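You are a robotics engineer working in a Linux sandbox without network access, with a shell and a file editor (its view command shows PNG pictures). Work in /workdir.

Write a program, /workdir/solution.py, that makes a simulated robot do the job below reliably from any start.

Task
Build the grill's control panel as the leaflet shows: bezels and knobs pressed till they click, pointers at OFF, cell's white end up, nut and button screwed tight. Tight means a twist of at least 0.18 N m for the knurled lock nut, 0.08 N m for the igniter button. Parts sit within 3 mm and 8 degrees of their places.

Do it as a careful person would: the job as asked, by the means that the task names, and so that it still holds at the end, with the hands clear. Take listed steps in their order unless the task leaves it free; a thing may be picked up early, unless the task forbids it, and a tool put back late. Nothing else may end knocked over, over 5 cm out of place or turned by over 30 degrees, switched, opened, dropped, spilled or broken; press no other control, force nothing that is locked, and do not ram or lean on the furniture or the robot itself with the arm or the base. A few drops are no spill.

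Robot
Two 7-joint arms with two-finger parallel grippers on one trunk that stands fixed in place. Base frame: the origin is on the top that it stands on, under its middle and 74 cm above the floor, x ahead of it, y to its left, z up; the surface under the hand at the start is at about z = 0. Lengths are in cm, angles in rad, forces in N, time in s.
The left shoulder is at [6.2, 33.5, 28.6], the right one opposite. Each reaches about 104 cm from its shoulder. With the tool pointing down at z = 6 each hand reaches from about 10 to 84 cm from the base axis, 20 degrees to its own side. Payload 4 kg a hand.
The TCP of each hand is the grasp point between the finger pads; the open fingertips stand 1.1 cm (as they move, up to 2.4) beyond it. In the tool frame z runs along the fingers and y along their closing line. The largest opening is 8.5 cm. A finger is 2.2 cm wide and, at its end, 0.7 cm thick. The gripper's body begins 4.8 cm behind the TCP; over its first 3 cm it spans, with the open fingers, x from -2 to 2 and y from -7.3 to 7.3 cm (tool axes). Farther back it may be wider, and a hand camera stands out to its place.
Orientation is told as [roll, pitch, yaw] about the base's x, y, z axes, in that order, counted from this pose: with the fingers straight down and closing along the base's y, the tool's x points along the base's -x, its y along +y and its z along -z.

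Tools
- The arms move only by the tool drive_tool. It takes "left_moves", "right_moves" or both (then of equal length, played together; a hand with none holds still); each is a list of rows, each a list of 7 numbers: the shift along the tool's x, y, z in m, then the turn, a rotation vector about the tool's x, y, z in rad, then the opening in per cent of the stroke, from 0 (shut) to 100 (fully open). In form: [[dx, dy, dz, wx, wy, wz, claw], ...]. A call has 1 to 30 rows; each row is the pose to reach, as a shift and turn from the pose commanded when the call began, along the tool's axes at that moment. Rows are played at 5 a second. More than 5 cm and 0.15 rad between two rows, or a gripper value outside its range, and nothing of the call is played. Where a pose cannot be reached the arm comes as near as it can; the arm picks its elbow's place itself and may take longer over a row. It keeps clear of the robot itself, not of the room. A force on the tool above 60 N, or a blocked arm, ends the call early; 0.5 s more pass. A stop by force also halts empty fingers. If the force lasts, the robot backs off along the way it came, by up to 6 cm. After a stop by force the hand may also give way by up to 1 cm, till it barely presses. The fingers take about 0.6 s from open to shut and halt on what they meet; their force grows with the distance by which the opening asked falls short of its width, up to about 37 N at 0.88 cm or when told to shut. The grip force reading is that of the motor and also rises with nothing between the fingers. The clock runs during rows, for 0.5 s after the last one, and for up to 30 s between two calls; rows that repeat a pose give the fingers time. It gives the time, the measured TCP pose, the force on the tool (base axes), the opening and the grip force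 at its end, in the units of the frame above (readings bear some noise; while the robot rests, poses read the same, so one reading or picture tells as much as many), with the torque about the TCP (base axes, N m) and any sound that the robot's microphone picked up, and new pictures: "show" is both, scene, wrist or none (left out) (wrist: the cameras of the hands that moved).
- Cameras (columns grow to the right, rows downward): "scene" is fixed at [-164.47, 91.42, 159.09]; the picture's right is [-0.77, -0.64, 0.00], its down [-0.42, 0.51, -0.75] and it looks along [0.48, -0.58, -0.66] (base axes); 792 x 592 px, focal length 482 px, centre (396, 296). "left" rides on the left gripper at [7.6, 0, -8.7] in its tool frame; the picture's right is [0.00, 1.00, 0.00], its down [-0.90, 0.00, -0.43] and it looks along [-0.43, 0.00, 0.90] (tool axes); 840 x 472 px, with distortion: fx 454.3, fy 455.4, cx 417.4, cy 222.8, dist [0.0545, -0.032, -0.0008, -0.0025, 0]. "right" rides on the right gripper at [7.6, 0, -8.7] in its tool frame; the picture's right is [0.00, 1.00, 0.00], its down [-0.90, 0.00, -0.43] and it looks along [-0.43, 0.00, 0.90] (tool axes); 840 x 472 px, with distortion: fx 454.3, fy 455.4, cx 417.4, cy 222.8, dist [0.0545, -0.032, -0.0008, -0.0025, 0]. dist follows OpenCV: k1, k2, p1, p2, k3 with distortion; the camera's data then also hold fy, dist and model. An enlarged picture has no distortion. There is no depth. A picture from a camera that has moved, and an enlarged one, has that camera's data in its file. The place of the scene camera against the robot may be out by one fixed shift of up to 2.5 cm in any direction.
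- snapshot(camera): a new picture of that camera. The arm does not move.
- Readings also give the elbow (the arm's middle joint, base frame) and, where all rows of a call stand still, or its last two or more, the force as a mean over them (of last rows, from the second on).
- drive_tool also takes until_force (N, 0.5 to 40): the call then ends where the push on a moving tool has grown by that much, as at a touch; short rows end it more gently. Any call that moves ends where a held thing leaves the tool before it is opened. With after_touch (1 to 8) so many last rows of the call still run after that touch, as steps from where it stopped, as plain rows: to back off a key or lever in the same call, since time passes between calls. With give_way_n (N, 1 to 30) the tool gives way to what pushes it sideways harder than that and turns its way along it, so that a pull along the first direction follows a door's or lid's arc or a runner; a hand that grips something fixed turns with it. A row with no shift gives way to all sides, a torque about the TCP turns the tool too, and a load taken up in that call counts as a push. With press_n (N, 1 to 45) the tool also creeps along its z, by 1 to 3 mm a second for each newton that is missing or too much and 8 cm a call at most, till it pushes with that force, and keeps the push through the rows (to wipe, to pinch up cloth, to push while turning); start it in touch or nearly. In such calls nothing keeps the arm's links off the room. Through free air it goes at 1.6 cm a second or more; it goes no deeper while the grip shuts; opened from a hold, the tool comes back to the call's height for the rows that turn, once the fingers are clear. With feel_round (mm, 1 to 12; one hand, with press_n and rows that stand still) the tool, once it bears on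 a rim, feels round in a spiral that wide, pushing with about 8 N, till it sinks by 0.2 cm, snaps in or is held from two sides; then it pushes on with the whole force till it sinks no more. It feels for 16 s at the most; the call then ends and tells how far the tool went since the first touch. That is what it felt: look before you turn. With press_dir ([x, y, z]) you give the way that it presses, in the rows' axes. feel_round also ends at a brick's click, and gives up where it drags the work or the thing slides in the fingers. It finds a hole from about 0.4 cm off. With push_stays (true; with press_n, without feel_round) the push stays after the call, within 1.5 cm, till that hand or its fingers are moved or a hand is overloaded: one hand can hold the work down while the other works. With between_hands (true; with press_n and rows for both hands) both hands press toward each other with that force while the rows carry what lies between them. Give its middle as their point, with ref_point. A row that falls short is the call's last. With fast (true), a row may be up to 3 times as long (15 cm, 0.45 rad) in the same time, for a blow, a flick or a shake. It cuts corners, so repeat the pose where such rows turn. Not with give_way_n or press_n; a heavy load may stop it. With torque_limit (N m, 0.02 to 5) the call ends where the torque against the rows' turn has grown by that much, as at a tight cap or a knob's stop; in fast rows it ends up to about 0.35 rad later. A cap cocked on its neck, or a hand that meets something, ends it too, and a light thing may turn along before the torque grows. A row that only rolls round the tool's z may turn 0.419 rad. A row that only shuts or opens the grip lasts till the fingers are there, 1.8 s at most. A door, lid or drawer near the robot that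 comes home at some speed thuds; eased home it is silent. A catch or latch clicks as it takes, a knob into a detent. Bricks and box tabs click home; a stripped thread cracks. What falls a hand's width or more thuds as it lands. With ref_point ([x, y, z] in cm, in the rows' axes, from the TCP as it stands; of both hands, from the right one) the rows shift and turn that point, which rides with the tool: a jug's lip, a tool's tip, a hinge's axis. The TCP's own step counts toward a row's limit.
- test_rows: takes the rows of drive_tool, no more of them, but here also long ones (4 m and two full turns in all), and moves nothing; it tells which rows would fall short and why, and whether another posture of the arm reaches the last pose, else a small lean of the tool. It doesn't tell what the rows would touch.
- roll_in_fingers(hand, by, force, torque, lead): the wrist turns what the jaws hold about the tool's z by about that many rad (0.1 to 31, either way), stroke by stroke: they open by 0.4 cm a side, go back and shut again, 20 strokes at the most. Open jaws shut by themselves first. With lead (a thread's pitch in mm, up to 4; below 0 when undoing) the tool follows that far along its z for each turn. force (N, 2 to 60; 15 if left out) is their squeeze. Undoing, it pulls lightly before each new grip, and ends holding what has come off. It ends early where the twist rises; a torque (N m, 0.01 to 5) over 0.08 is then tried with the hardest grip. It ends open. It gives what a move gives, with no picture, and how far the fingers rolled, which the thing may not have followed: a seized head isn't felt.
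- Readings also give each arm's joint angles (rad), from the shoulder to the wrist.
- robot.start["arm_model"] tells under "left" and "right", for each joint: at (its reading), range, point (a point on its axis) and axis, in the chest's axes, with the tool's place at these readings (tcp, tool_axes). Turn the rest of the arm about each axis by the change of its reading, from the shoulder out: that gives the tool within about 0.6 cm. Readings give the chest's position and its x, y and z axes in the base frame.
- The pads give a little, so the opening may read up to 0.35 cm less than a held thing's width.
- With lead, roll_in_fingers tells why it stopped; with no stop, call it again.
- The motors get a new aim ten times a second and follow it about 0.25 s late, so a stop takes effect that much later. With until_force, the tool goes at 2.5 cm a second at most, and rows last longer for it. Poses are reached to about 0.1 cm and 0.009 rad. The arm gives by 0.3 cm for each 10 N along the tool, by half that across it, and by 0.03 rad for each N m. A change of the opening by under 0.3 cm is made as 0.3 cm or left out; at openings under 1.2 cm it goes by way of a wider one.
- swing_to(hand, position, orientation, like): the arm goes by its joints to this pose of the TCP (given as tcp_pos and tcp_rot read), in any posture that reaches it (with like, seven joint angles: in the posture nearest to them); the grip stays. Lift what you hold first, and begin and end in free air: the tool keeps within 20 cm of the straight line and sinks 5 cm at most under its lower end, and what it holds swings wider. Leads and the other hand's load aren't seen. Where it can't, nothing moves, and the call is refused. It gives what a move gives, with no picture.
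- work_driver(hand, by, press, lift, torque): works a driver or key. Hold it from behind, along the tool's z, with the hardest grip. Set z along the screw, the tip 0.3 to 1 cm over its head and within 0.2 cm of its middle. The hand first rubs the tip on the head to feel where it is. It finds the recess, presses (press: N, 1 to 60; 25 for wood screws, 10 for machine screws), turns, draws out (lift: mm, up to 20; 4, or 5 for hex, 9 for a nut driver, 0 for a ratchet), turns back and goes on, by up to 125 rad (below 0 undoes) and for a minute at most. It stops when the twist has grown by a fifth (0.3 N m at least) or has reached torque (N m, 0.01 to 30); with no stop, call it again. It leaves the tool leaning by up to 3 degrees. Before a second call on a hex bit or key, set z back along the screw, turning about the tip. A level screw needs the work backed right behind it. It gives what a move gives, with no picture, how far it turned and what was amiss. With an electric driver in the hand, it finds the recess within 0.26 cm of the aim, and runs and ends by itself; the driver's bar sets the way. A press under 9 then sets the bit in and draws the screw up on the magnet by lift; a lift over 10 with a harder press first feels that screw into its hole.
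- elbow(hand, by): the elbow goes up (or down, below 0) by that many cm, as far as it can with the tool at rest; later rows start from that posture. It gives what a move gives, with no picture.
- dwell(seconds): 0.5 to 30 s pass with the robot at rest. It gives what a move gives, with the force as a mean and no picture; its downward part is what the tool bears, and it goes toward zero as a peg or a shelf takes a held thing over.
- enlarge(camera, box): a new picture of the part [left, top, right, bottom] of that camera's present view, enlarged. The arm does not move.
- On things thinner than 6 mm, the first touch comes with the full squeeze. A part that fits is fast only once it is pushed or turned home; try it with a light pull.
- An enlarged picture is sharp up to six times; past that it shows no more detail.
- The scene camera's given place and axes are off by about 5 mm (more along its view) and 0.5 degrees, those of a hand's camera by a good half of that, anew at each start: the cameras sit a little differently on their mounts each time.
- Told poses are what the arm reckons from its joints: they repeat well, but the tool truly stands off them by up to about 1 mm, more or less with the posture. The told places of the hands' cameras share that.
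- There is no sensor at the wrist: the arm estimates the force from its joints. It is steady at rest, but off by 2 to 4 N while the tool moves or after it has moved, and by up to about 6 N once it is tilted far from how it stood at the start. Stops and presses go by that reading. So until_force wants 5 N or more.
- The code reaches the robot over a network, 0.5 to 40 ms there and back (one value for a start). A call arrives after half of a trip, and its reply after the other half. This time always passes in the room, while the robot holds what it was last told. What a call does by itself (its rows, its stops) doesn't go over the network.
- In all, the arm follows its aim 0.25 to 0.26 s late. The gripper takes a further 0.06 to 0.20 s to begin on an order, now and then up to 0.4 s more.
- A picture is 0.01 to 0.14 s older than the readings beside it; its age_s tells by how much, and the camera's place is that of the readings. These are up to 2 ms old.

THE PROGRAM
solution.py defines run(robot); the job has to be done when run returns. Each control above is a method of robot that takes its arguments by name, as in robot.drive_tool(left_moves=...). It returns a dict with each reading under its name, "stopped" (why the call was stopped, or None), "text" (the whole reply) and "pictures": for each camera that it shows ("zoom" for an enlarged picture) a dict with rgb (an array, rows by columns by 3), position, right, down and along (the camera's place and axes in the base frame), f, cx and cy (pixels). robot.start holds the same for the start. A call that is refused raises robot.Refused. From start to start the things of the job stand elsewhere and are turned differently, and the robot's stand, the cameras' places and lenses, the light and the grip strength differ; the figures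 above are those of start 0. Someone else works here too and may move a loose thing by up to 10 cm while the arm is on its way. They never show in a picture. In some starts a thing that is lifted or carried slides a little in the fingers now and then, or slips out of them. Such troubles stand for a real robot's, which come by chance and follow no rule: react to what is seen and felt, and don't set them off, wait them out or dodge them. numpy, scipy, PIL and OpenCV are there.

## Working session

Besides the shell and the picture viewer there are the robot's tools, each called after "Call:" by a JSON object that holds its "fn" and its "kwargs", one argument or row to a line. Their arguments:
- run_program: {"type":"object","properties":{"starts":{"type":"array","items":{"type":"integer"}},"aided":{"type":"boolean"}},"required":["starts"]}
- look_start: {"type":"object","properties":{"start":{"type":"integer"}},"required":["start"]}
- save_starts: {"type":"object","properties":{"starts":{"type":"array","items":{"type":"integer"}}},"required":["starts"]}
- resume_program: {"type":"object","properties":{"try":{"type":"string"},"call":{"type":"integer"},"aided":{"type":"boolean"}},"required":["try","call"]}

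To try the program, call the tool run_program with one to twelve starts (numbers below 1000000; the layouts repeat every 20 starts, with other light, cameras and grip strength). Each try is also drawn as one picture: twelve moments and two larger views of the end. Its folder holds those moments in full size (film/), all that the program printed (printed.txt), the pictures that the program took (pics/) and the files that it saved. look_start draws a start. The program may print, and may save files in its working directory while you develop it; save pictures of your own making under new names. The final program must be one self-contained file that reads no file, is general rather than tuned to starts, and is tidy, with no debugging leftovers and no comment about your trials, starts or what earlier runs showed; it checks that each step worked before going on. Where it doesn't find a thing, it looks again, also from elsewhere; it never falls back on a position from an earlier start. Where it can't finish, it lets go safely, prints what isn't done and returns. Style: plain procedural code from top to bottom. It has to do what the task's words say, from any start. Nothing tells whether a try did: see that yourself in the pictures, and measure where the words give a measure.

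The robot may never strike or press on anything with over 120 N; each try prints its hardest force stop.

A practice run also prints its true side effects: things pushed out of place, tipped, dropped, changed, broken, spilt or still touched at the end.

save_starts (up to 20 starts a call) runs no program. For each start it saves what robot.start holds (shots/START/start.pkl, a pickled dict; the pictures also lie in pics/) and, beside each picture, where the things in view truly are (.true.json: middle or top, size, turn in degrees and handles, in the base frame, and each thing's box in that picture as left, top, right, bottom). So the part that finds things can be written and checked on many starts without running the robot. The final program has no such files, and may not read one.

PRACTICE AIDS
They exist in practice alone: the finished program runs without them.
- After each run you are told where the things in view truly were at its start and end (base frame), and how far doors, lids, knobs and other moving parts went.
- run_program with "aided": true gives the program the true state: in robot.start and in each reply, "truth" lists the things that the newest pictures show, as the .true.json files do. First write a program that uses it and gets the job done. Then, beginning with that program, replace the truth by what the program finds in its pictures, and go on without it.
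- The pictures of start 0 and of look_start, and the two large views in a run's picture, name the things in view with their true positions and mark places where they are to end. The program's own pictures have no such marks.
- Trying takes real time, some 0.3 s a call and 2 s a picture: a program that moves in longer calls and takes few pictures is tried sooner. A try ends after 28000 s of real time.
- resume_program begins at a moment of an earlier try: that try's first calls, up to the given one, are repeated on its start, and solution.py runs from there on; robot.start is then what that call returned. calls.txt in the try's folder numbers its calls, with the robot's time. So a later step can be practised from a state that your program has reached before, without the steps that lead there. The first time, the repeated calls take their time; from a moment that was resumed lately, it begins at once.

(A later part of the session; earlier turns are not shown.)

Call:
{"fn": "run_program", "kwargs": {
  "starts": [0,1,2,5,7,13],
  "aided": true
}}

```text
start 0: the program ran to its end; ended at 4130 s after 1479 calls; force stops 0; side effects: none; picture: runs/027_start0/film.png
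truly, at the start (base frame, cm): control panel middle [44.8, 14.2, 1.7], turned -91.0 degrees; gas valve middle [34.7, 51.9, 3.2], turned 19.0 degrees; gas valve middle [50.4, 48.1, 3.2], turned -5.0 degrees; gas valve middle [18.3, 10.2, 3.2], turned -55.0 degrees; igniter module middle [45.6, 60.6, 3.7], turned -57.0 degrees; igniter cell middle [32.1, 46.3, 2.5], turned -71.0 degrees; knob bezel middle [12.5, -13.5, 0.7], turned 109.0 degrees; control knob middle [13.0, -26.5, 1.6], turned -4.0 degrees; knob bezel middle [33.2, -17.0, 0.7], turned -22.0 degrees; control knob middle [23.3, -31.9, 1.6], turned -48.0 degrees; knob bezel middle [47.4, -16.0, 0.7], turned 174.0 degrees; control knob middle [37.1, -25.6, 1.6], turned 62.0 degrees; knob bezel middle [65.5, -10.8, 0.7], turned 107.0 degrees; control knob middle [54.6, -24.3, 1.6], turned 93.0 degrees; knurled lock nut middle [61.3, 47.4, 0.5], turned 168.0 degrees; igniter button middle [58.4, 53.8, 1.3], turned 147.0 degrees
truly, at the end (base frame, cm): control panel middle [45.1, 14.2, 1.7], turned -91.0 degrees; gas valve middle [48.0, 22.9, 2.6], turned 92.0 degrees; gas valve middle [54.2, 51.7, 1.1], turned -146.0 degrees; gas valve middle [31.2, 32.5, 5.2], turned -90.0 degrees; igniter module middle [45.6, 60.6, 3.7], turned -57.0 degrees; igniter cell middle [32.1, 46.3, 2.5], turned -71.0 degrees; knob bezel middle [12.5, -13.5, 0.7], turned 109.0 degrees; control knob middle [13.0, -26.5, 1.6], turned -4.0 degrees; knob bezel middle [33.2, -17.0, 0.7], turned -22.0 degrees; control knob middle [23.3, -31.9, 1.6], turned -48.0 degrees; knob bezel middle [47.4, -16.0, 0.7], turned 174.0 degrees; control knob middle [37.1, -25.6, 1.6], turned 62.0 degrees; knob bezel middle [65.5, -10.8, 0.7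], turned 107.0 degrees; control knob middle [54.6, -24.3, 1.6], turned 93.0 degrees; knurled lock nut middle [61.3, 47.4, 0.5], turned 168.0 degrees; igniter button middle [58.4, 53.8, 1.3], turned 147.0 degrees
Stopped: no valve could be found and built in
Not done: valve, valve, module, panel, nut, cell, button, bezel, bezel, bezel, bezel, knob, knob, knob, knob

start 1: the program ran to its end; ended at 2018 s after 860 calls; force stops 0; side effects: none; picture: runs/027_start1/film.png
truly, at the start (base frame, cm): control panel middle [45.3, 4.9, 1.7], turned -92.0 degrees; gas valve middle [50.9, 46.2, 3.2], turned 56.0 degrees; gas valve middle [14.0, 12.9, 3.2], turned -177.0 degrees; gas valve middle [6.9, 23.6, 3.2], turned 53.0 degrees; igniter module middle [30.3, 35.3, 3.7], turned 81.0 degrees; igniter cell middle [39.8, 55.0, 2.5], turned -161.0 degrees; control knob middle [18.5, -44.5, 1.6], turned -168.0 degrees; knob bezel middle [37.3, -28.6, 0.7], turned -76.0 degrees; control knob middle [25.8, -36.1, 1.6], turned -113.0 degrees; knob bezel middle [45.8, -25.9, 0.7], turned 176.0 degrees; control knob middle [41.4, -38.4, 1.6], turned -176.0 degrees; knob bezel middle [62.7, -25.2, 0.7], turned 168.0 degrees; control knob middle [59.1, -44.6, 1.6], turned 147.0 degrees; knurled lock nut middle [46.3, 33.6, 0.5], turned -3.0 degrees; igniter button middle [52.0, 52.5, 1.3], turned 75.0 degrees; kebab skewer middle [30.1, 61.6, 9.1], turned -90.0 degrees
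truly, at the end (base frame, cm): control panel middle [39.4, 3.0, 4.5], turned -90.0 degrees; gas valve middle [31.2, 22.4, 5.2], turned -90.0 degrees; gas valve middle [31.2, 12.5, 5.2], turned -90.0 degrees; gas valve middle [31.2, -14.4, 5.2], turned -90.0 degrees; igniter module middle [27.1, 4.0, 4.9], turned -90.0 degrees; igniter cell middle [39.8, 55.0, 2.5], turned -161.0 degrees; knob bezel middle [14.3, -21.6, 0.7], turned 64.0 degrees; control knob middle [18.5, -44.5, 1.6], turned -168.0 degrees; knob bezel middle [37.3, -28.6, 0.7], turned -76.0 degrees; control knob middle [25.8, -36.1, 1.6], turned -113.0 degrees; knob bezel middle [45.8, -25.9, 0.7], turned 176.0 degrees; control knob middle [41.4, -38.4, 1.6], turned -176.0 degrees; knob bezel middle [62.7, -25.2, 0.7], turned 168.0 degrees; control knob middle [59.1, -44.6, 1.6], turned 147.0 degrees; knurled lock nut middle [46.3, 33.6, 0.5], turned -3.0 degrees; igniter button middle [52.0, 52.5, 1.3], turned 75.0 degrees
Stopped: no panel could be found and built in
Not done: panel, nut, cell, button, bezel, bezel, bezel, bezel, knob, knob, knob, knob

start 2: the program ran to its end; ended at 4466 s after 1601 calls; force stops 0; side effects: none; picture: runs/027_start2/film.png
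truly, at the start (base frame, cm): control panel middle [45.2, -26.0, 1.7], turned -90.0 degrees; gas valve middle [10.3, 7.1, 3.2], turned 71.0 degrees; gas valve middle [21.5, 4.7, 3.2], turned 178.0 degrees; gas valve middle [58.4, 16.5, 3.2], turned -162.0 degrees; gas valve middle [7.7, -11.5, 3.2], turned 142.0 degrees; igniter module middle [47.5, 6.0, 3.7], turned -118.0 degrees; igniter cell middle [35.8, 16.2, 2.5], turned -94.0 degrees; knob bezel middle [8.0, -45.7, 0.7], turned -8.0 degrees; control knob middle [12.4, -72.1, 1.6], turned -126.0 degrees; knob bezel middle [27.7, -60.8, 0.7], turned -63.0 degrees; control knob middle [22.0, -72.2, 1.6], turned -123.0 degrees; knob bezel middle [37.5, -60.0, 0.7], turned 3.0 degrees; control knob middle [36.4, -67.2, 1.6], turned 174.0 degrees; knob bezel middle [48.4, -54.9, 0.7], turned -93.0 degrees; control knob middle [58.5, -64.8, 1.6], turned -26.0 degrees; knurled lock nut middle [59.1, 7.8, 0.5], turned -17.0 degrees
truly, at the end (base frame, cm): control panel middle [29.9, -26.0, 6.5], turned -90.0 degrees; gas valve middle [31.2, -44.5, 5.2], turned -90.0 degrees; gas valve middle [31.2, -7.6, 5.2], turned -90.0 degrees; gas valve middle [31.2, -17.6, 5.2], turned -90.0 degrees; gas valve middle [31.2, -34.6, 5.2], turned -90.0 degrees; igniter module middle [27.1, -26.0, 4.9], turned -90.0 degrees; knob bezel middle [8.0, -45.7, 0.7], turned -8.0 degrees; control knob middle [12.4, -72.1, 1.6], turned -126.0 degrees; knob bezel middle [27.7, -60.8, 0.7], turned -63.0 degrees; control knob middle [22.0, -72.2, 1.6], turned -123.0 degrees; knob bezel middle [37.5, -60.0, 0.7], turned 3.0 degrees; control knob middle [36.4, -67.2, 1.6], turned 174.0 degrees; knob bezel middle [48.4, -54.9, 0.7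], turned -93.0 degrees; control knob middle [58.5, -64.8, 1.6], turned -26.0 degrees; kebab skewer middle [25.1, 36.1, 9.1], turned -90.0 degrees; kebab skewer middle [25.1, 31.4, 9.1], turned -90.0 degrees
Stopped: end of the experiment
Not done: nut, cell, button, bezel, bezel, bezel, bezel, knob, knob, knob, knob

start 5: the program ran to its end; ended at 1306 s after 613 calls; force stops 0; side effects: none; picture: runs/027_start5/film.png
truly, at the start (base frame, cm): control panel middle [45.4, 5.0, 1.7], turned -88.0 degrees; gas valve middle [11.2, 45.7, 3.2], turned 14.0 degrees; gas valve middle [29.7, 36.3, 3.2], turned -156.0 degrees; gas valve middle [17.7, 39.3, 3.2], turned 167.0 degrees; gas valve middle [7.7, 19.1, 3.2], turned -45.0 degrees; igniter module middle [15.1, 14.6, 3.7], turned 169.0 degrees; igniter cell middle [26.6, 41.9, 2.5], turned 66.0 degrees; knob bezel middle [5.7, -16.6, 0.7], turned -118.0 degrees; control knob middle [22.2, -38.5, 1.6], turned 61.0 degrees; control knob middle [35.3, -35.9, 1.6], turned -28.0 degrees; knob bezel middle [42.8, -26.4, 0.7], turned 165.0 degrees; control knob middle [36.7, -43.7, 1.6], turned 54.0 degrees; knob bezel middle [59.5, -27.3, 0.7], turned -88.0 degrees; control knob middle [55.2, -45.3, 1.6], turned 86.0 degrees; knurled lock nut middle [58.8, 33.0, 0.5], turned 49.0 degrees; igniter button middle [57.1, 51.5, 1.3], turned -27.0 degrees
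truly, at the end (base frame, cm): control panel middle [30.1, 4.0, 6.5], turned -90.0 degrees; gas valve middle [31.2, -4.6, 5.2], turned -90.0 degrees; gas valve middle [31.2, 12.5, 5.2], turned -90.0 degrees; gas valve middle [31.2, -14.4, 5.2], turned -90.0 degrees; igniter module middle [27.1, 4.0, 4.9], turned 90.0 degrees; igniter cell middle [26.6, 41.9, 2.5], turned 66.0 degrees; knob bezel middle [5.7, -16.6, 0.7], turned -118.0 degrees; control knob middle [22.2, -38.5, 1.6], turned 61.0 degrees; knob bezel middle [23.0, -26.7, 0.7], turned -113.0 degrees; control knob middle [35.3, -35.9, 1.6], turned -28.0 degrees; knob bezel middle [42.8, -26.4, 0.7], turned 165.0 degrees; control knob middle [36.7, -43.7, 1.6], turned 54.0 degrees; knob bezel middle [59.5, -27.3, 0.7], turned -88.0 degrees; control knob middle [55.2, -45.3, 1.6], turned 86.0 degrees; knurled lock nut middle [58.8, 33.0, 0.5], turned 49.0 degrees; igniter button middle [57.1, 51.5, 1.3], turned -27.0 degrees
Stopped: end of the experiment
Not done: nut, cell, button, bezel, bezel, bezel, bezel, knob, knob, knob, knob

start 7: the program ran to its end; ended at 2328 s after 1023 calls; force stops 0; side effects: kb sleeve was pushed out of place; picture: runs/027_start7/film.png
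truly, at the start (base frame, cm): control panel middle [45.3, -6.4, 1.7], turned -91.0 degrees; gas valve middle [43.4, 28.4, 3.2], turned -147.0 degrees; gas valve middle [68.8, 26.8, 3.2], turned -111.0 degrees; gas valve middle [18.4, 41.4, 3.2], turned 97.0 degrees; gas valve middle [20.0, 29.9, 3.2], turned -170.0 degrees; igniter module middle [63.1, 18.8, 3.7], turned 147.0 degrees; igniter cell middle [38.4, 29.4, 2.5], turned 57.0 degrees; knob bezel middle [21.6, -43.1, 0.7], turned 58.0 degrees; knob bezel middle [34.2, -37.1, 0.7], turned -103.0 degrees; control knob middle [34.9, -47.4, 1.6], turned -121.0 degrees; knob bezel middle [42.6, -35.6, 0.7], turned 102.0 degrees; control knob middle [42.6, -44.5, 1.6], turned 22.0 degrees; knob bezel middle [59.5, -34.6, 0.7], turned 97.0 degrees; control knob middle [59.1, -42.7, 1.6], turned -156.0 degrees; knurled lock nut middle [47.3, 40.4, 0.5], turned -117.0 degrees; igniter button middle [63.2, 32.4, 1.3], turned -113.0 degrees
truly, at the end (base frame, cm): control panel middle [45.3, -6.4, 1.7], turned -91.0 degrees; gas valve middle [31.2, 2.5, 5.2], turned -90.0 degrees; gas valve middle [31.2, -24.6, 5.2], turned -90.0 degrees; gas valve middle [31.2, -14.5, 5.2], turned -90.0 degrees; igniter module middle [68.6, 14.8, 1.7], turned -118.0 degrees; igniter cell middle [38.4, 29.4, 2.5], turned 57.0 degrees; knob bezel middle [21.6, -43.1, 0.7], turned 58.0 degrees; control knob middle [23.7, -52.8, 1.6], turned 155.0 degrees; knob bezel middle [34.2, -37.1, 0.7], turned -103.0 degrees; control knob middle [34.9, -47.4, 1.6], turned -121.0 degrees; knob bezel middle [42.6, -35.6, 0.7], turned 102.0 degrees; control knob middle [42.6, -44.5, 1.6], turned 22.0 degrees; knob bezel middle [59.5, -34.6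, 0.7], turned 97.0 degrees; control knob middle [59.1, -42.7, 1.6], turned -156.0 degrees; knurled lock nut middle [47.3, 40.4, 0.5], turned -117.0 degrees; igniter button middle [63.5, 32.8, 1.3], turned -119.0 degrees
Stopped: no module could be found and built in
Not done: module, panel, nut, cell, button, bezel, bezel, bezel, bezel, knob, knob, knob, knob

start 13: the program ran to its end; ended at 2355 s after 991 calls; force stops 0; side effects: none; picture: runs/027_start13/film.png
truly, at the start (base frame, cm): control panel middle [43.9, 3.5, 1.7], turned -91.0 degrees; gas valve middle [52.2, 39.3, 3.2], turned 4.0 degrees; gas valve middle [25.2, 40.4, 3.2], turned -48.0 degrees; gas valve middle [43.7, 53.2, 3.2], turned -34.0 degrees; igniter module middle [10.9, 1.8, 3.7], turned 8.0 degrees; igniter cell middle [40.7, 30.0, 2.5], turned -7.0 degrees; knob bezel middle [18.3, -27.1, 0.7], turned -56.0 degrees; control knob middle [23.2, -45.3, 1.6], turned 41.0 degrees; knob bezel middle [33.7, -31.9, 0.7], turned -106.0 degrees; control knob middle [23.1, -36.7, 1.6], turned -110.0 degrees; knob bezel middle [44.9, -37.4, 0.7], turned -22.0 degrees; control knob middle [37.0, -44.4, 1.6], turned 80.0 degrees; knob bezel middle [56.0, -23.4, 0.7], turned 36.0 degrees; control knob middle [54.4, -40.1, 1.6], turned 169.0 degrees; knurled lock nut middle [57.6, 34.0, 0.5], turned 23.0 degrees; igniter button middle [59.1, 43.4, 1.3], turned 28.0 degrees
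truly, at the end (base frame, cm): control panel middle [48.0, 4.2, 0.8], turned -90.0 degrees; gas valve middle [31.2, 12.5, 5.2], turned -90.0 degrees; gas valve middle [31.2, -14.6, 5.2], turned -90.0 degrees; gas valve middle [31.2, 22.5, 5.2], turned -90.0 degrees; igniter module middle [27.1, 4.0, 4.9], turned 90.0 degrees; igniter cell middle [40.7, 30.0, 2.5], turned -7.0 degrees; knob bezel middle [18.3, -27.1, 0.7], turned -56.0 degrees; control knob middle [23.2, -45.3, 1.6], turned 41.0 degrees; knob bezel middle [33.7, -31.9, 0.7], turned -106.0 degrees; control knob middle [23.1, -36.7, 1.6], turned -110.0 degrees; knob bezel middle [44.9, -37.4, 0.7], turned -22.0 degrees; control knob middle [37.0, -44.4, 1.6], turned 80.0 degrees; knob bezel middle [56.0, -23.4, 0.7], turned 36.0 degrees; control knob middle [54.4, -40.1, 1.6], turned 169.0 degrees; knurled lock nut middle [57.6, 34.0, 0.5], turned 23.0 degrees; igniter button middle [59.1, 43.4, 1.3], turned 28.0 degrees
Stopped: no panel could be found and built in
Not done: panel, nut, cell, button, bezel, bezel, bezel, bezel, knob, knob, knob, knob
```

```bash
cd /workdir; for s in 0 7; do echo "=== $s"; sed -n '/INJECTED/,$p' runs/027_start$s/log.txt | grep -v "  grip\|posture\|lowered" | awk '!/fallen\?/{print} /fallen\?/{if ($7>0.29) print; else n++} END{print n" low fallen? lines"}' | cut -c1-185 | head -90; done
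```

```text
=== 0
[215] INJECTED valve [50.23, 47.02, 13.01, 4.629, -0.002] 0 17
[215]   DROPPED valve [50.23, 47.02, 13.01, 4.629, -0.002]
[218]   truth [([34.7, 51.9, 3.2], 19.0, 0), ([54.2, 51.7, 1.1], -146.0, 90), ([18.3, 10.2, 3.2], -55.0, 0), ([18.8, 22.6, 3.2], -151.0, 0)]
[291]    fallen? valve [52.833, 49.153, 0.0] 0.476 [51.723, 49.249, 1.17] tilt 1.589 [18, 18, 18]
[291]    fallen? valve [53.297, 50.831, 0.0] 0.47 [51.728, 49.253, 1.181] tilt 1.595 [18, 18, 18]
[365]    fallen? valve [54.587, 49.727, 0.0] 0.476 [51.721, 49.248, 1.167] tilt 1.586 [18, 18, 18]
[365] found fallen valve 0.476 [54.151, 51.65, 1.124] [([54.2, 51.7, 1.1], 90)]
[365] choose valve (2.9, 18.5) left at [17.381, 9.51, 0.0, 0.64] yaw 3.781 pitch 0 w 2.2 cost 6.954  end [30.01, 32.468, 6.027, 3.142, 0.0]
[402]   sight valve [17.294, 9.524, 0.0, 0.607] [0.989, 0.587] ERR [-0.02, 0.01, 0.0, -0.0] tilt 0
[416]   held [0.042, 0.018, -0.003] -0.0 -0.0 [0.757, 0.764] truly [0.024, 0.058, -0.03] 0.002 tilt 0
[425]   seated valve 0.652 [-0.002, 0.008, 0.0, -0.0] ERR [0.01, -0.03, 0.0, 0.0] tilt 0
[437] choose valve (2.9, 8.5) right at [18.223, 23.724, 0.0, 5.247] yaw 8.389 pitch 0 w 2.2 cost 4.749  end [30.089, 22.452, 6.027, 3.14, 0.0]
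[442]   sight valve [18.271, 23.65, 0.0, -1.072] [0.992, 0.593] ERR [0.05, 0.0, 0.0, -0.01] tilt 0
[457]   held [0.034, 0.002, -0.0] -0.0 -0.0 [0.775, 0.763] truly [-0.072, -0.032, 0.05] 0.002 tilt 0
[467]   seated valve 0.618 [-0.036, 0.015, 0.0, -0.003] ERR [0.09, -0.05, 0.0, -0.0] tilt 0
[481] choose valve (2.9, -8.5) left at [35.066, 50.812, 0.0, 1.881] yaw 5.023 pitch 0 w 2.2 cost 5.458  end [30.034, 5.468, 6.027, 3.142, 0.0]
[486]   sight valve [35.048, 50.804, 0.0, 1.897] [0.989, 0.657] ERR [-0.04, 0.04, 0.0, -0.01] tilt 0
[502] INJECTED valve [32.35, 19.63, 15.19, 3.665, 0.0] 14 21
[502]   DROPPED valve [32.35, 19.63, 15.19, 3.665, 0.0]
[505]   truth [([47.8, 23.0, 2.6], 99.0, 90), ([54.2, 51.7, 1.1], -146.0, 90), ([31.2, 32.5, 5.2], -90.0, 0), ([31.2, 22.5, 5.2], -90.0, 0)]
[747]    fallen? valve [28.6, 32.13, 1.4] 0.338 [30.094, 32.465, 6.664] tilt 3.106 [19, 21, 19]
[814]    fallen? valve [46.049, 23.083, 1.4] 0.451 [45.136, 25.092, 2.496] tilt 1.556 [19, 19, 19]
[814]    fallen? valve [47.585, 24.115, 1.4] 0.474 [45.157, 25.076, 2.591] tilt 1.575 [19, 21, 19]
[814] found fallen valve 0.474 [47.856, 22.98, 2.58] [([47.8, 23.0, 2.6], 90)]
[854] choose valve (2.9, -8.5) left at [48.093, 20.307, -2.976, -1.019] yaw 2.123 pitch 0 w 0.75 cost -33.873 relay end [10.762, 65.44, 6.401, 3.665, 1.15]
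[858]   sight fallen 0.599 [-0.064, 0.01, -0.005] [([47.8, 23.0, 2.6], 99.0, 90)]
[863]   STOP left stopped in row 10 (left hand): the force on the tool changed by as much as was asked; the  [48.1, 20.31, 5.39, 2.124, -0.001] [48.034, 20.32, 4.138, 2.124, 0.0]
[863]   NO GRIP [0.066, -0.01, 1.252, 0.0, -0.001] ERR [-0.95, -2.87, -2.37, 1.97] tilt 90
[868]   truth [([47.8, 23.0, 2.6], 98.0, 90), ([54.2, 51.7, 1.1], -146.0, 90), ([31.2, 32.5, 5.2], -90.0, 0), ([31.2, 22.5, 5.2], -90.0, 0)]
[964]    fallen? valve [46.059, 23.166, 1.4] 0.426 [45.199, 25.084, 2.675] tilt 1.597 [19, 19, 19]
[964]    fallen? valve [47.644, 24.187, 1.4] 0.427 [45.199, 25.084, 2.675] tilt 1.597 [19, 19, 19]
[964]    fallen? valve [48.1, 23.92, 3.0] 0.41 [45.195, 25.08, 2.689] tilt 1.599 [19, 19, 19]
[964] found fallen valve 0.427 [47.882, 22.969, 2.585] [([47.8, 23.0, 2.6], 90)]
[964] choose valve (2.9, -8.5) left at [48.098, 20.295, -2.967, -1.026] yaw -1.026 pitch 0.3 w 0.75 cost -30.401 relay end [15.139, 7.926, 6.858, 3.665, -0.65]
[996]   sight fallen 0.427 [-0.011, -0.037, -0.001] [([47.8, 23.0, 2.6], 98.0, 90)]
[1001]   STOP left stopped in row 11 (left hand): the force on the tool changed by as much as was asked; the  [48.63, 19.55, 5.76, 5.276, 0.298] [48.398, 19.926, 4.353, 5.272, 0.3]
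[1001]   NO GRIP [0.232, -0.376, 1.407, 0.004, -0.002] ERR [-0.83, -2.86, -2.37, 1.99] tilt 90
[1006]   truth [([47.9, 23.0, 2.6], 96.0, 90), ([54.2, 51.7, 1.1], -146.0, 90), ([31.2, 32.5, 5.2], -90.0, 0), ([31.2, 22.5, 5.2], -90.0, 0)]
[1110]    fallen? valve [46.298, 22.941, 1.4] 0.419 [45.271, 25.076, 2.733] tilt 1.623 [19, 19, 19]
[1110]    fallen? valve [47.64, 24.224, 1.4] 0.417 [45.258, 25.074, 2.76] tilt 1.602 [19, 19, 19]
[1110]    fallen? valve [46.0, 24.704, 1.4] 0.366 [45.249, 25.096, 2.686] tilt 1.648 [19, 19, 19]
[1110] found fallen valve 0.419 [47.957, 22.97, 2.56] [([47.9, 23.0, 2.6], 90)]
[1155]    test right [48.178, 20.298, 13.115, 2.117, 0.0] row 6: joint 4, 6 at its end (1 is at the shoulder); short by 4.1 cm a
[1167] choose valve (2.9, -8.5) left at [48.178, 20.298, -2.994, -1.024] yaw 2.117 pitch 0 w 0.75 cost -28.915 relay end [10.886, 65.511, 6.398, 3.665, 1.15]
[1171]   sight fallen 0.553 [-0.08, 0.015, -0.017] [([47.9, 23.0, 2.6], 96.0, 90)]
[1175]   STOP left stopped in row 10 (left hand): the force on the tool changed by as much as was asked; the  [48.17, 20.36, 5.04, 2.124, -0.007] [48.139, 20.337, 4.113, 2.126, 0.0]
[1175]   NO GRIP [0.031, 0.023, 0.927, -0.002, -0.007] ERR [-0.95, -2.79, -2.4, 2.02] tilt 90
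[1181]   truth [([47.9, 23.0, 2.6], 96.0, 90), ([54.2, 51.7, 1.1], -146.0, 90), ([31.2, 32.5, 5.2], -90.0, 0), ([31.2, 22.5, 5.2], -90.0, 0)]
[1280]    fallen? valve [46.568, 23.177, 1.4] 0.422 [45.272, 25.084, 2.619] tilt 1.586 [19, 19, 19]
[1280]    fallen? valve [48.4, 23.837, 1.4] 0.408 [45.268, 25.037, 2.643] tilt 1.614 [19, 19, 19]
[1280] found fallen valve 0.422 [47.953, 22.966, 2.554] [([47.9, 23.0, 2.6], 90)]
[1324]    test right [48.167, 20.291, 13.111, 2.114, 0.0] row 6: joint 4, 6 at its end (1 is at the shoulder); short by 4.2 cm a
[1335] choose valve (2.9, -8.5) right at [48.167, 20.291, -2.997, -1.027] yaw -1.027 pitch 0.3 w 0.75 cost -29.033 relay end [14.871, 9.0, 6.86, 3.142, -0.65]
[1340]   sight fallen 0.439 [0.125, -0.035, 0.025] [([47.9, 23.0, 2.6], 96.0, 90)]
[1345]   STOP right stopped in row 10 (right hand): the force on the tool changed by as much as was asked; the [48.7, 19.51, 5.83, 5.248, 0.298] [48.495, 19.859, 4.336, 5.251, 0.3]
[1345]   NO GRIP [0.205, -0.349, 1.494, -0.002, -0.002] ERR [-0.83, -2.88, -2.39, 2.0] tilt 90
[1351]   truth [([47.9, 23.0, 2.6], 96.0, 90), ([54.2, 51.7, 1.1], -146.0, 90), ([31.2, 32.5, 5.2], -90.0, 0), ([31.2, 22.5, 5.2], -90.0, 0)]
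[1465]    fallen? valve [46.303, 22.905, 1.4] 0.437 [45.293, 25.077, 2.679] tilt 1.604 [19, 19, 19]
[1465]    fallen? valve [47.664, 24.137, 1.4] 0.438 [45.292, 25.079, 2.66] tilt 1.599 [19, 19, 19]
[1465]    fallen? valve [46.0, 24.708, 1.4] 0.424 [45.292, 25.077, 2.685] tilt 1.608 [19, 19, 19]
[1727]    fallen? valve [28.6, 32.141, 1.4] 0.329 [30.117, 32.475, 6.736] tilt 3.105 [19, 21, 19]
[1996]    fallen? valve [52.5, 51.841, 1.4] 0.383 [51.713, 49.266, 1.194] tilt 1.576 [19, 20, 20]
[1996] found fallen valve 0.383 [54.142, 51.669, 1.165] [([54.2, 51.7, 1.1], 90)]
[1996]   NO PLAN [[56.8, 51.5, -4.4, 0.4], [56.8, 51.6, -4.4, 0.4]]
[2151]    fallen? valve [45.89, 23.132, 1.4] 0.405 [45.285, 25.107, 2.433] tilt 1.513 [19, 19, 19]
[2151]    fallen? valve [47.432, 24.052, 1.4] 0.402 [45.267, 25.098, 2.521] tilt 1.534 [19, 19, 19]
[2151]    fallen? valve [47.543, 23.813, 3.0] 0.33 [45.168, 25.049, 2.993] tilt 1.573 [19, 19, 19]
[2151] found fallen valve 0.405 [47.963, 22.991, 2.615] [([47.9, 23.0, 2.6], 90)]
[2314]    fallen? valve [53.507, 50.334, 0.0] 0.464 [51.747, 49.249, 1.173] tilt 1.58 [18, 18, 18]
[2314]    fallen? valve [52.5, 52.141, 0.0] 0.44 [51.722, 49.258, 1.243] tilt 1.666 [18, 18, 18]
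[2314] found fallen valve 0.464 [54.175, 51.654, 1.151] [([54.2, 51.7, 1.1], 90)]
[2364]    test right [48.174, 20.32, 13.263, 2.114, 0.0] row 6: joint 4, 6 at its end (1 is at the shoulder); short by 4.1 cm a
[2364] choose valve (2.9, -8.5) right at [48.174, 20.32, -2.846, -1.028] yaw 2.114 pitch -0.3 w 0.75 cost -30.27 relay end [46.349, -31.873, 6.34, 2.094, 1.15]
[2370]   sight fallen 0.494 [0.101, -0.164, 0.099] [([47.9, 23.0, 2.6], 96.0, 90)]
[2377]   NO GRIP [0.261, 0.169, 0.681, 0.005, -0.005] ERR [-0.81, -2.97, -2.24, 2.01] tilt 90
[2382]   truth [([47.9, 22.9, 2.6], 95.0, 90), ([54.2, 51.7, 1.1], -146.0, 90), ([31.2, 32.5, 5.2], -90.0, 0), ([31.2, 22.5, 5.2], -90.0, 0)]
[2570]    fallen? valve [46.895, 23.537, 1.4] 0.426 [45.292, 25.022, 2.62] tilt 1.573 [19, 20, 19]
[2570]    fallen? valve [44.8, 23.653, 1.4] 0.303 [45.29, 25.149, 2.696] tilt 1.736 [19, 19, 20]
[2570] found fallen valve 0.426 [47.954, 22.878, 2.582] [([47.9, 22.9, 2.6], 90)]
[2570] choose valve (2.9, -8.5) left at [48.144, 20.202, -2.967, -1.037] yaw -1.037 pitch 0.3 w 0.75 cost -26.51 relay end [15.176, 7.947, 6.86, 3.665, -0.65]
[2602]   sight fallen 0.427 [0.014, -0.003, -0.004] [([47.9, 22.9, 2.6], 95.0, 90)]
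[2607]   STOP left stopped in row 10 (left hand): the force on the tool changed by as much as was asked; the  [48.55, 19.59, 5.18, 5.26, 0.297] [48.469, 19.866, 4.344, 5.263, 0.3]
[2607]   NO GRIP [0.081, -0.276, 0.836, -0.003, -0.003] ERR [-0.86, -2.76, -2.38, 2.03] tilt 90
[2612]   truth [([48.0, 22.9, 2.6], 176.0, 90), ([54.2, 51.7, 1.1], -146.0, 90), ([31.2, 32.5, 5.2], -90.0, 0), ([31.2, 22.5, 5.2], -90.0, 0)]
[2718]    fallen? valve [46.309, 23.093, 1.4] 0.394 [45.367, 25.078, 2.681] tilt 1.63 [19, 19, 19]
[2718]    fallen? valve [47.8, 24.146, 1.4] 0.42 [45.372, 25.073, 2.567] tilt 1.57 [19, 19, 19]
[2718] found fallen valve 0.42 [48.013, 22.905, 2.566] [([48.0, 22.9, 2.6], 90)]
[2761] choose valve (2.9, -8.5) right at [48.176, 20.226, -2.986, -1.046] yaw 2.095 pitch -0.3 w 0.75 cost -25.967 relay end [46.486, -32.11, 6.406, 2.094, 1.15]
[2766]   sight fallen 0.591 [0.066, -0.048, 0.006] [([48.0, 22.9, 2.6], 176.0, 90)]
[2771]   STOP right stopped in row 11 (right hand): the force on the tool changed by as much as was asked; the [48.52, 19.49, 5.24, 2.089, -0.3] [48.436, 19.775, 4.34, 2.09, -0.3]
=== 7
[282] INJECTED valve [63.03, 29.2, 13.13, 2.768, 0.503] 0 6
[282]   DROPPED valve [63.03, 29.2, 13.13, 2.768, 0.503]
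[285]   truth [([31.2, 12.5, 5.2], -90.0, 0), ([65.2, 38.0, 1.1], 24.0, 90), ([18.4, 41.4, 3.2], 97.0, 0), ([20.0, 29.9, 3.2], -170.0, 0)]
[364]    fallen? valve [64.67, 37.56, 0.0] 0.477 [61.89, 37.265, 1.172] tilt 1.585 [18, 18, 37]
[364]    fallen? valve [63.178, 38.533, 0.0] 0.449 [61.872, 37.256, 1.216] tilt 1.598 [18, 18, 37]
[364] found fallen valve 0.477 [65.224, 38.014, 1.15] [([65.2, 38.0, 1.1], 90)]
[400] choose valve (2.9, 8.5) left at [66.575, 40.332, -4.4, 0.58] yaw 3.721 pitch 0.3 w 0.75 cost -32.278 relay end [55.475, 35.475, 6.099, 3.927, 1.15]
[406]   sight fallen 0.422 [-0.007, -0.008, -0.026] [([65.2, 38.0, 1.1], 24.0, 90)]
[417]   held [-0.048, 0.001, -0.001] 0.0 -0.0 [0.588, 0.657] truly [1.047, 0.136, 1.837] 0.066 tilt 42
[424]   put down [0.014, 0.016, -0.322, 0.013, 0.0]
[436] choose valve (2.9, 8.5) left at [54.01, 34.01, 0.0, 5.485] yaw 8.626 pitch 0 w 2.2 cost 0.0  end [30.035, 2.531, 6.027, 3.14, 0.0]
[439]   sight valve None [0.634, 0.304] False
[442]   truth [([31.2, 12.5, 5.2], -90.0, 0), ([56.8, 35.0, 1.1], 32.0, 90), ([18.4, 41.4, 3.2], 97.0, 0), ([20.0, 29.9, 3.2], -170.0, 0)]
[534]    fallen? valve [54.727, 35.017, 0.0] 0.478 [53.693, 33.578, 1.115] tilt 1.606 [18, 18, 18]
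[534]    fallen? valve [56.585, 34.39, 0.0] 0.483 [53.694, 33.577, 1.12] tilt 1.606 [18, 18, 18]
[534] found fallen valve 0.483 [56.824, 34.943, 1.015] [([56.8, 35.0, 1.1], 90)]
[571] choose valve (2.9, 8.5) left at [57.71, 37.474, -4.4, 0.77] yaw 3.912 pitch 0 w 0.75 cost -37.12 relay end [31.409, 81.591, 6.461, 5.498, 1.15]
[576]   sight fallen 0.423 [-0.065, -0.077, -0.027] [([56.8, 35.0, 1.1], 32.0, 90)]
[590]   held [-0.086, 0.0, -0.001] 0.0 0.0 [0.599, 0.636] truly [0.923, 0.088, 1.013] 0.005 tilt 24
[597]   put down [0.028, -0.005, -0.34, -0.005, -0.003]
[608] choose valve (2.9, 8.5) left at [31.981, 81.019, 0.0, 7.063] yaw 10.205 pitch 0 w 2.2 cost 0.0  end [30.035, 2.531, 6.027, 3.14, 0.0]
[617]   sight valve [32.09, 81.041, 0.0, 0.791] [0.988, 0.527] ERR [0.04, -0.01, 0.0, 0.01] tilt 0
[634]   held [0.002, -0.04, -0.003] -0.0 0.001 [0.749, 0.767] truly [-0.021, -0.012, -0.06] 0.005 tilt 0
[643]   seated valve 0.615 [0.007, -0.026, -0.0, 0.005] ERR [0.04, 0.03, 0.0, -0.0] tilt 0
[656]    test right [19.84, 31.201, 13.027, 4.919, 0.0] row 8: the arm would meet the other arm; short by 14.4 cm and 0.0 rad;
[666]    test right [19.84, 31.201, 13.027, 1.778, 0.0] row 7: joint 4, 6 at its end (1 is at the shoulder); short by 1.5 cm a
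[676] choose valve (2.9, -8.5) right at [19.84, 31.201, 0.0, 4.919] yaw 4.919 pitch 0.3 w 2.2 cost 7.131 relay end [17.218, 9.622, 4.242, 5.236, 0.3]
[683]   sight valve [19.89, 30.934, -0.0, -1.285] [1.0, 0.45] ERR [0.1, -0.15, -0.0, 0.11] tilt 0
[694]   held [0.081, 0.017, 0.003] 0.0 0.001 [0.611, 0.619] truly [0.201, 0.033, 0.124] 0.014 tilt 1
[701]   put down [-0.035, 0.014, 0.08, 0.0, -0.002]
[716] choose valve (2.9, -8.5) left at [17.01, 9.982, 0.0, 5.24] yaw 8.382 pitch 0 w 2.2 cost 0.579  end [30.001, -14.469, 6.027, 3.14, 0.0]
[720]   sight valve [17.009, 10.178, 0.0, -1.036] [0.99, 0.493] ERR [0.03, 0.05, 0.0, -0.01] tilt 0
[733]   held [0.053, -0.029, -0.0] -0.0 0.0 [0.742, 0.755] truly [0.009, 0.022, -0.03] 0.007 tilt 0
[741]   seated valve 0.607 [0.006, -0.024, 0.0, -0.007] ERR [0.0, 0.03, 0.0, -0.0] tilt 0
[748] choose valve (2.9, -18.5) left at [19.728, 41.788, 0.0, 3.369] yaw 2.094 pitch -0.75 w 0.75 cost 16.425 relay end [10.891, 65.514, 7.185, 3.665, -0.75]
[752]   sight valve [19.631, 41.545, -0.0, -3.015] [0.983, 0.459] ERR [0.04, -0.0, -0.0, 0.0] tilt 0
[765] heard: thud
[766] INJECTED valve [17.69, 40.31, 22.16, 2.232, -0.749] 5 20
[766]   DROPPED valve [17.69, 40.31, 22.16, 2.232, -0.749]
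[769]   truth [([31.2, 12.5, 5.2], -90.0, 0), ([31.2, 2.5, 5.2], -90.0, 0), ([19.1, 46.2, 2.6], 176.0, 90), ([31.2, -14.5, 5.2], -90.0, 0)]
[836]    fallen? valve [18.614, 44.594, 0.0] 0.629 [18.816, 43.036, 1.46] tilt 1.581 [18, 18, 18]
[836]    fallen? valve [19.2, 46.76, 0.0] 0.631 [18.816, 43.037, 1.46] tilt 1.581 [18, 18, 18]
[836] found fallen valve 0.631 [19.079, 46.238, 2.626] [([19.1, 46.2, 2.6], 90)]
[880]    test right [18.615, 40.572, 11.033, 4.631, 0.5] row 9: the arm would meet the other arm; short by 0.8 cm and 0.0 rad; 
[880]    test right [18.772, 42.492, 11.723, 4.631, 0.3] row 8: joint 4 at its end (1 is at the shoulder); short by 2.2 cm and 
[880]    test right [18.442, 38.46, 9.581, 4.631, 0.75] row 7: the arm would meet the other arm; short by 19.6 cm and 0.0 rad;
[880]    test right [18.329, 37.084, 8.004, 4.631, 0.95] row 7: the arm would meet the other arm; short by 22.6 cm and 0.0 rad;
[880]   NO PLAN [[19.3, 48.6, -4.2, 1.5]]
[1022]    fallen? valve [17.94, 44.446, 0.0] 0.612 [18.806, 43.02, 1.463] tilt 1.586 [18, 18, 18]
[1022]    fallen? valve [19.935, 44.498, 0.0] 0.613 [18.807, 43.02, 1.463] tilt 1.587 [18, 18, 18]
[1022]    fallen? valve [19.122, 46.295, 0.0] 0.612 [18.806, 43.02, 1.462] tilt 1.586 [18, 18, 18]
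[1022]    fallen? valve [17.05, 46.11, 0.0] 0.437 [18.636, 43.038, 1.421] tilt 1.575 [18, 18, 18]
[1022] found fallen valve 0.613 [19.072, 46.227, 2.612] [([19.1, 46.2, 2.6], 90)]
[1066] choose valve (2.9, -18.5) right at [19.273, 48.6, -4.225, 1.487] yaw 4.629 pitch 0.5 w 2.2 cost -16.333 relay end [16.77, 10.399, 3.726, 5.236, 1.15]
[1074]   sight fallen 0.691 [0.076, -0.079, -0.045] [([19.1, 46.2, 2.6], 176.0, 90)]
[1086]   held [-0.183, -0.01, 0.0] 0.0 0.002 [0.693, 0.666] truly [2.02, 0.041, 2.436] -0.006 tilt 53
[1093]   put down [-0.007, 0.044, -0.203, -0.007, 0.007]
[1107] choose valve (2.9, -18.5) right at [16.975, 10.043, 0.0, 5.244] yaw 8.386 pitch 0 w 2.2 cost 9.145  end [30.03, -24.575, 6.027, 3.141, 0.0]
[1112]   sight valve None [0.0, 0.273] False
[1115]   truth [([31.2, 12.5, 5.2], -90.0, 0), ([31.2, 2.5, 5.2], -90.0, 0), ([15.3, 13.1, 2.6], -150.0, 90), ([31.2, -14.5, 5.2], -90.0, 0)]
[1211]    fallen? valve [16.813, 11.107, 0.0] 0.591 [16.954, 10.274, 1.415] tilt 1.582 [18, 18, 18]
[1211]    fallen? valve [15.617, 12.51, 0.0] 0.596 [16.954, 10.274, 1.416] tilt 1.582 [18, 18, 18]
[1286] found fallen valve 0.596 [15.34, 13.053, 2.579] [([15.3, 13.1, 2.6], 90)]
[1318] choose valve (2.9, -18.5) right at [14.148, 15.119, -4.249, 2.096] yaw 5.237 pitch 0 w 2.2 cost -31.105 relay end [43.757, -55.14, 3.589, 3.665, 1.15]
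[1324]   sight fallen 0.558 [0.008, -0.02, -0.008] [([15.3, 13.1, 2.6], -150.0, 90)]
[1340]   held [0.028, 0.024, -0.003] 0.0 0.004 [0.696, 0.702] truly [1.479, 0.099, 0.916] 0.019 tilt 24
[1346]   put down [-0.035, 0.049, -0.122, 0.002, 0.004]
[1363] choose valve (2.9, -18.5) right at [44.048, -54.972, 0.0, 3.649] yaw 6.791 pitch 0 w 2.2 cost 7.303  end [30.03, -24.575, 6.027, 3.141, 0.0]
[1368]   sight valve [44.359, -54.907, -0.0, -2.64] [0.99, 0.467] ERR [0.01, -0.09, -0.0, -0.0] tilt 0
[1385]   held [0.079, -0.02, -0.0] -0.0 -0.0 [0.696, 0.689] truly [0.059, -0.058, 0.02] -0.002 tilt 0
[1394]   seated valve 0.533 [-0.014, -0.01, 0.0, -0.008] ERR [0.03, 0.02, 0.0, -0.0] tilt 0
[1406] choose module (0, 0) left at [63.111, 18.83, 0.0, 4.122] yaw 4.974 pitch -0.3 w 2.05 cost 8.273 relay end [53.781, 34.38, 8.099, 5.236, -0.3]
[1410]   sight module [63.168, 18.842, -0.0, -2.145] [0.865, 0.697] ERR [0.07, 0.04, -0.0, 0.0] tilt 0
[1422] heard: thud
[1423] INJECTED module [60.9, 24.11, 17.28, 5.032, -0.304] 2 8
[1423]   DROPPED module [60.9, 24.11, 17.28, 5.032, -0.304]
[1426]   truth [([68.6, 14.8, 1.7], -118.0, 88)]
[1501]    fallen? module [81.7, 22.41, 0.0] 0.304 [82.806, 22.398, 7.441] tilt 3.141 [27, 37]
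[1501]    fallen? module [82.3, 15.81, 0.0] 0.318 [82.838, 16.825, 7.264] tilt 2.954 [27, 37, 37]
[1501]    fallen? module [84.1, 23.56, 0.0] 0.302 [82.685, 24.84, 7.504] tilt 3.108 [27, 37]
[1501]    fallen? module [84.1, 12.21, 0.0] 0.388 [83.932, 10.75, 6.547] tilt 2.521 [27, 37, 37]
[1644]    fallen? module [80.8, 10.11, 0.0] 0.372 [80.256, 9.957, 7.414] tilt 2.994 [27, 37, 37]
[1751]    fallen? module [83.8, 21.51, 0.0] 0.299 [82.868, 20.161, 7.901] tilt 3.02 [34, 34, 34]
[1751]    fallen? module [82.0, 11.91, 0.0] 0.291 [81.929, 12.106, 7.741] tilt 2.844 [34, 34, 34]
[1751]    fallen? module [85.9, 19.71, 0.0] 0.404 [82.678, 19.827, 1.219] tilt 0.895 [34, 34]
[1881]    fallen? module [81.1, 29.61, 0.0] 0.296 [81.85, 26.242, 2.787] tilt 1.573 [34, 34]
[1881]    fallen? module [80.8, 15.21, 0.0] 0.34 [80.894, 16.522, 7.725] tilt 3.033 [34, 34]
[1881]    fallen? module [82.0, 7.71, 0.0] 0.315 [79.615, 8.521, 6.535] tilt 2.387 [34, 34]
[1881]    fallen? module [83.8, 9.51, 0.0] 0.675 [82.991, 7.597, 7.153] tilt 2.394 [34, 34, 34]
[1881] found fallen module 0.675 [85.303, 8.59, 4.44] []
```

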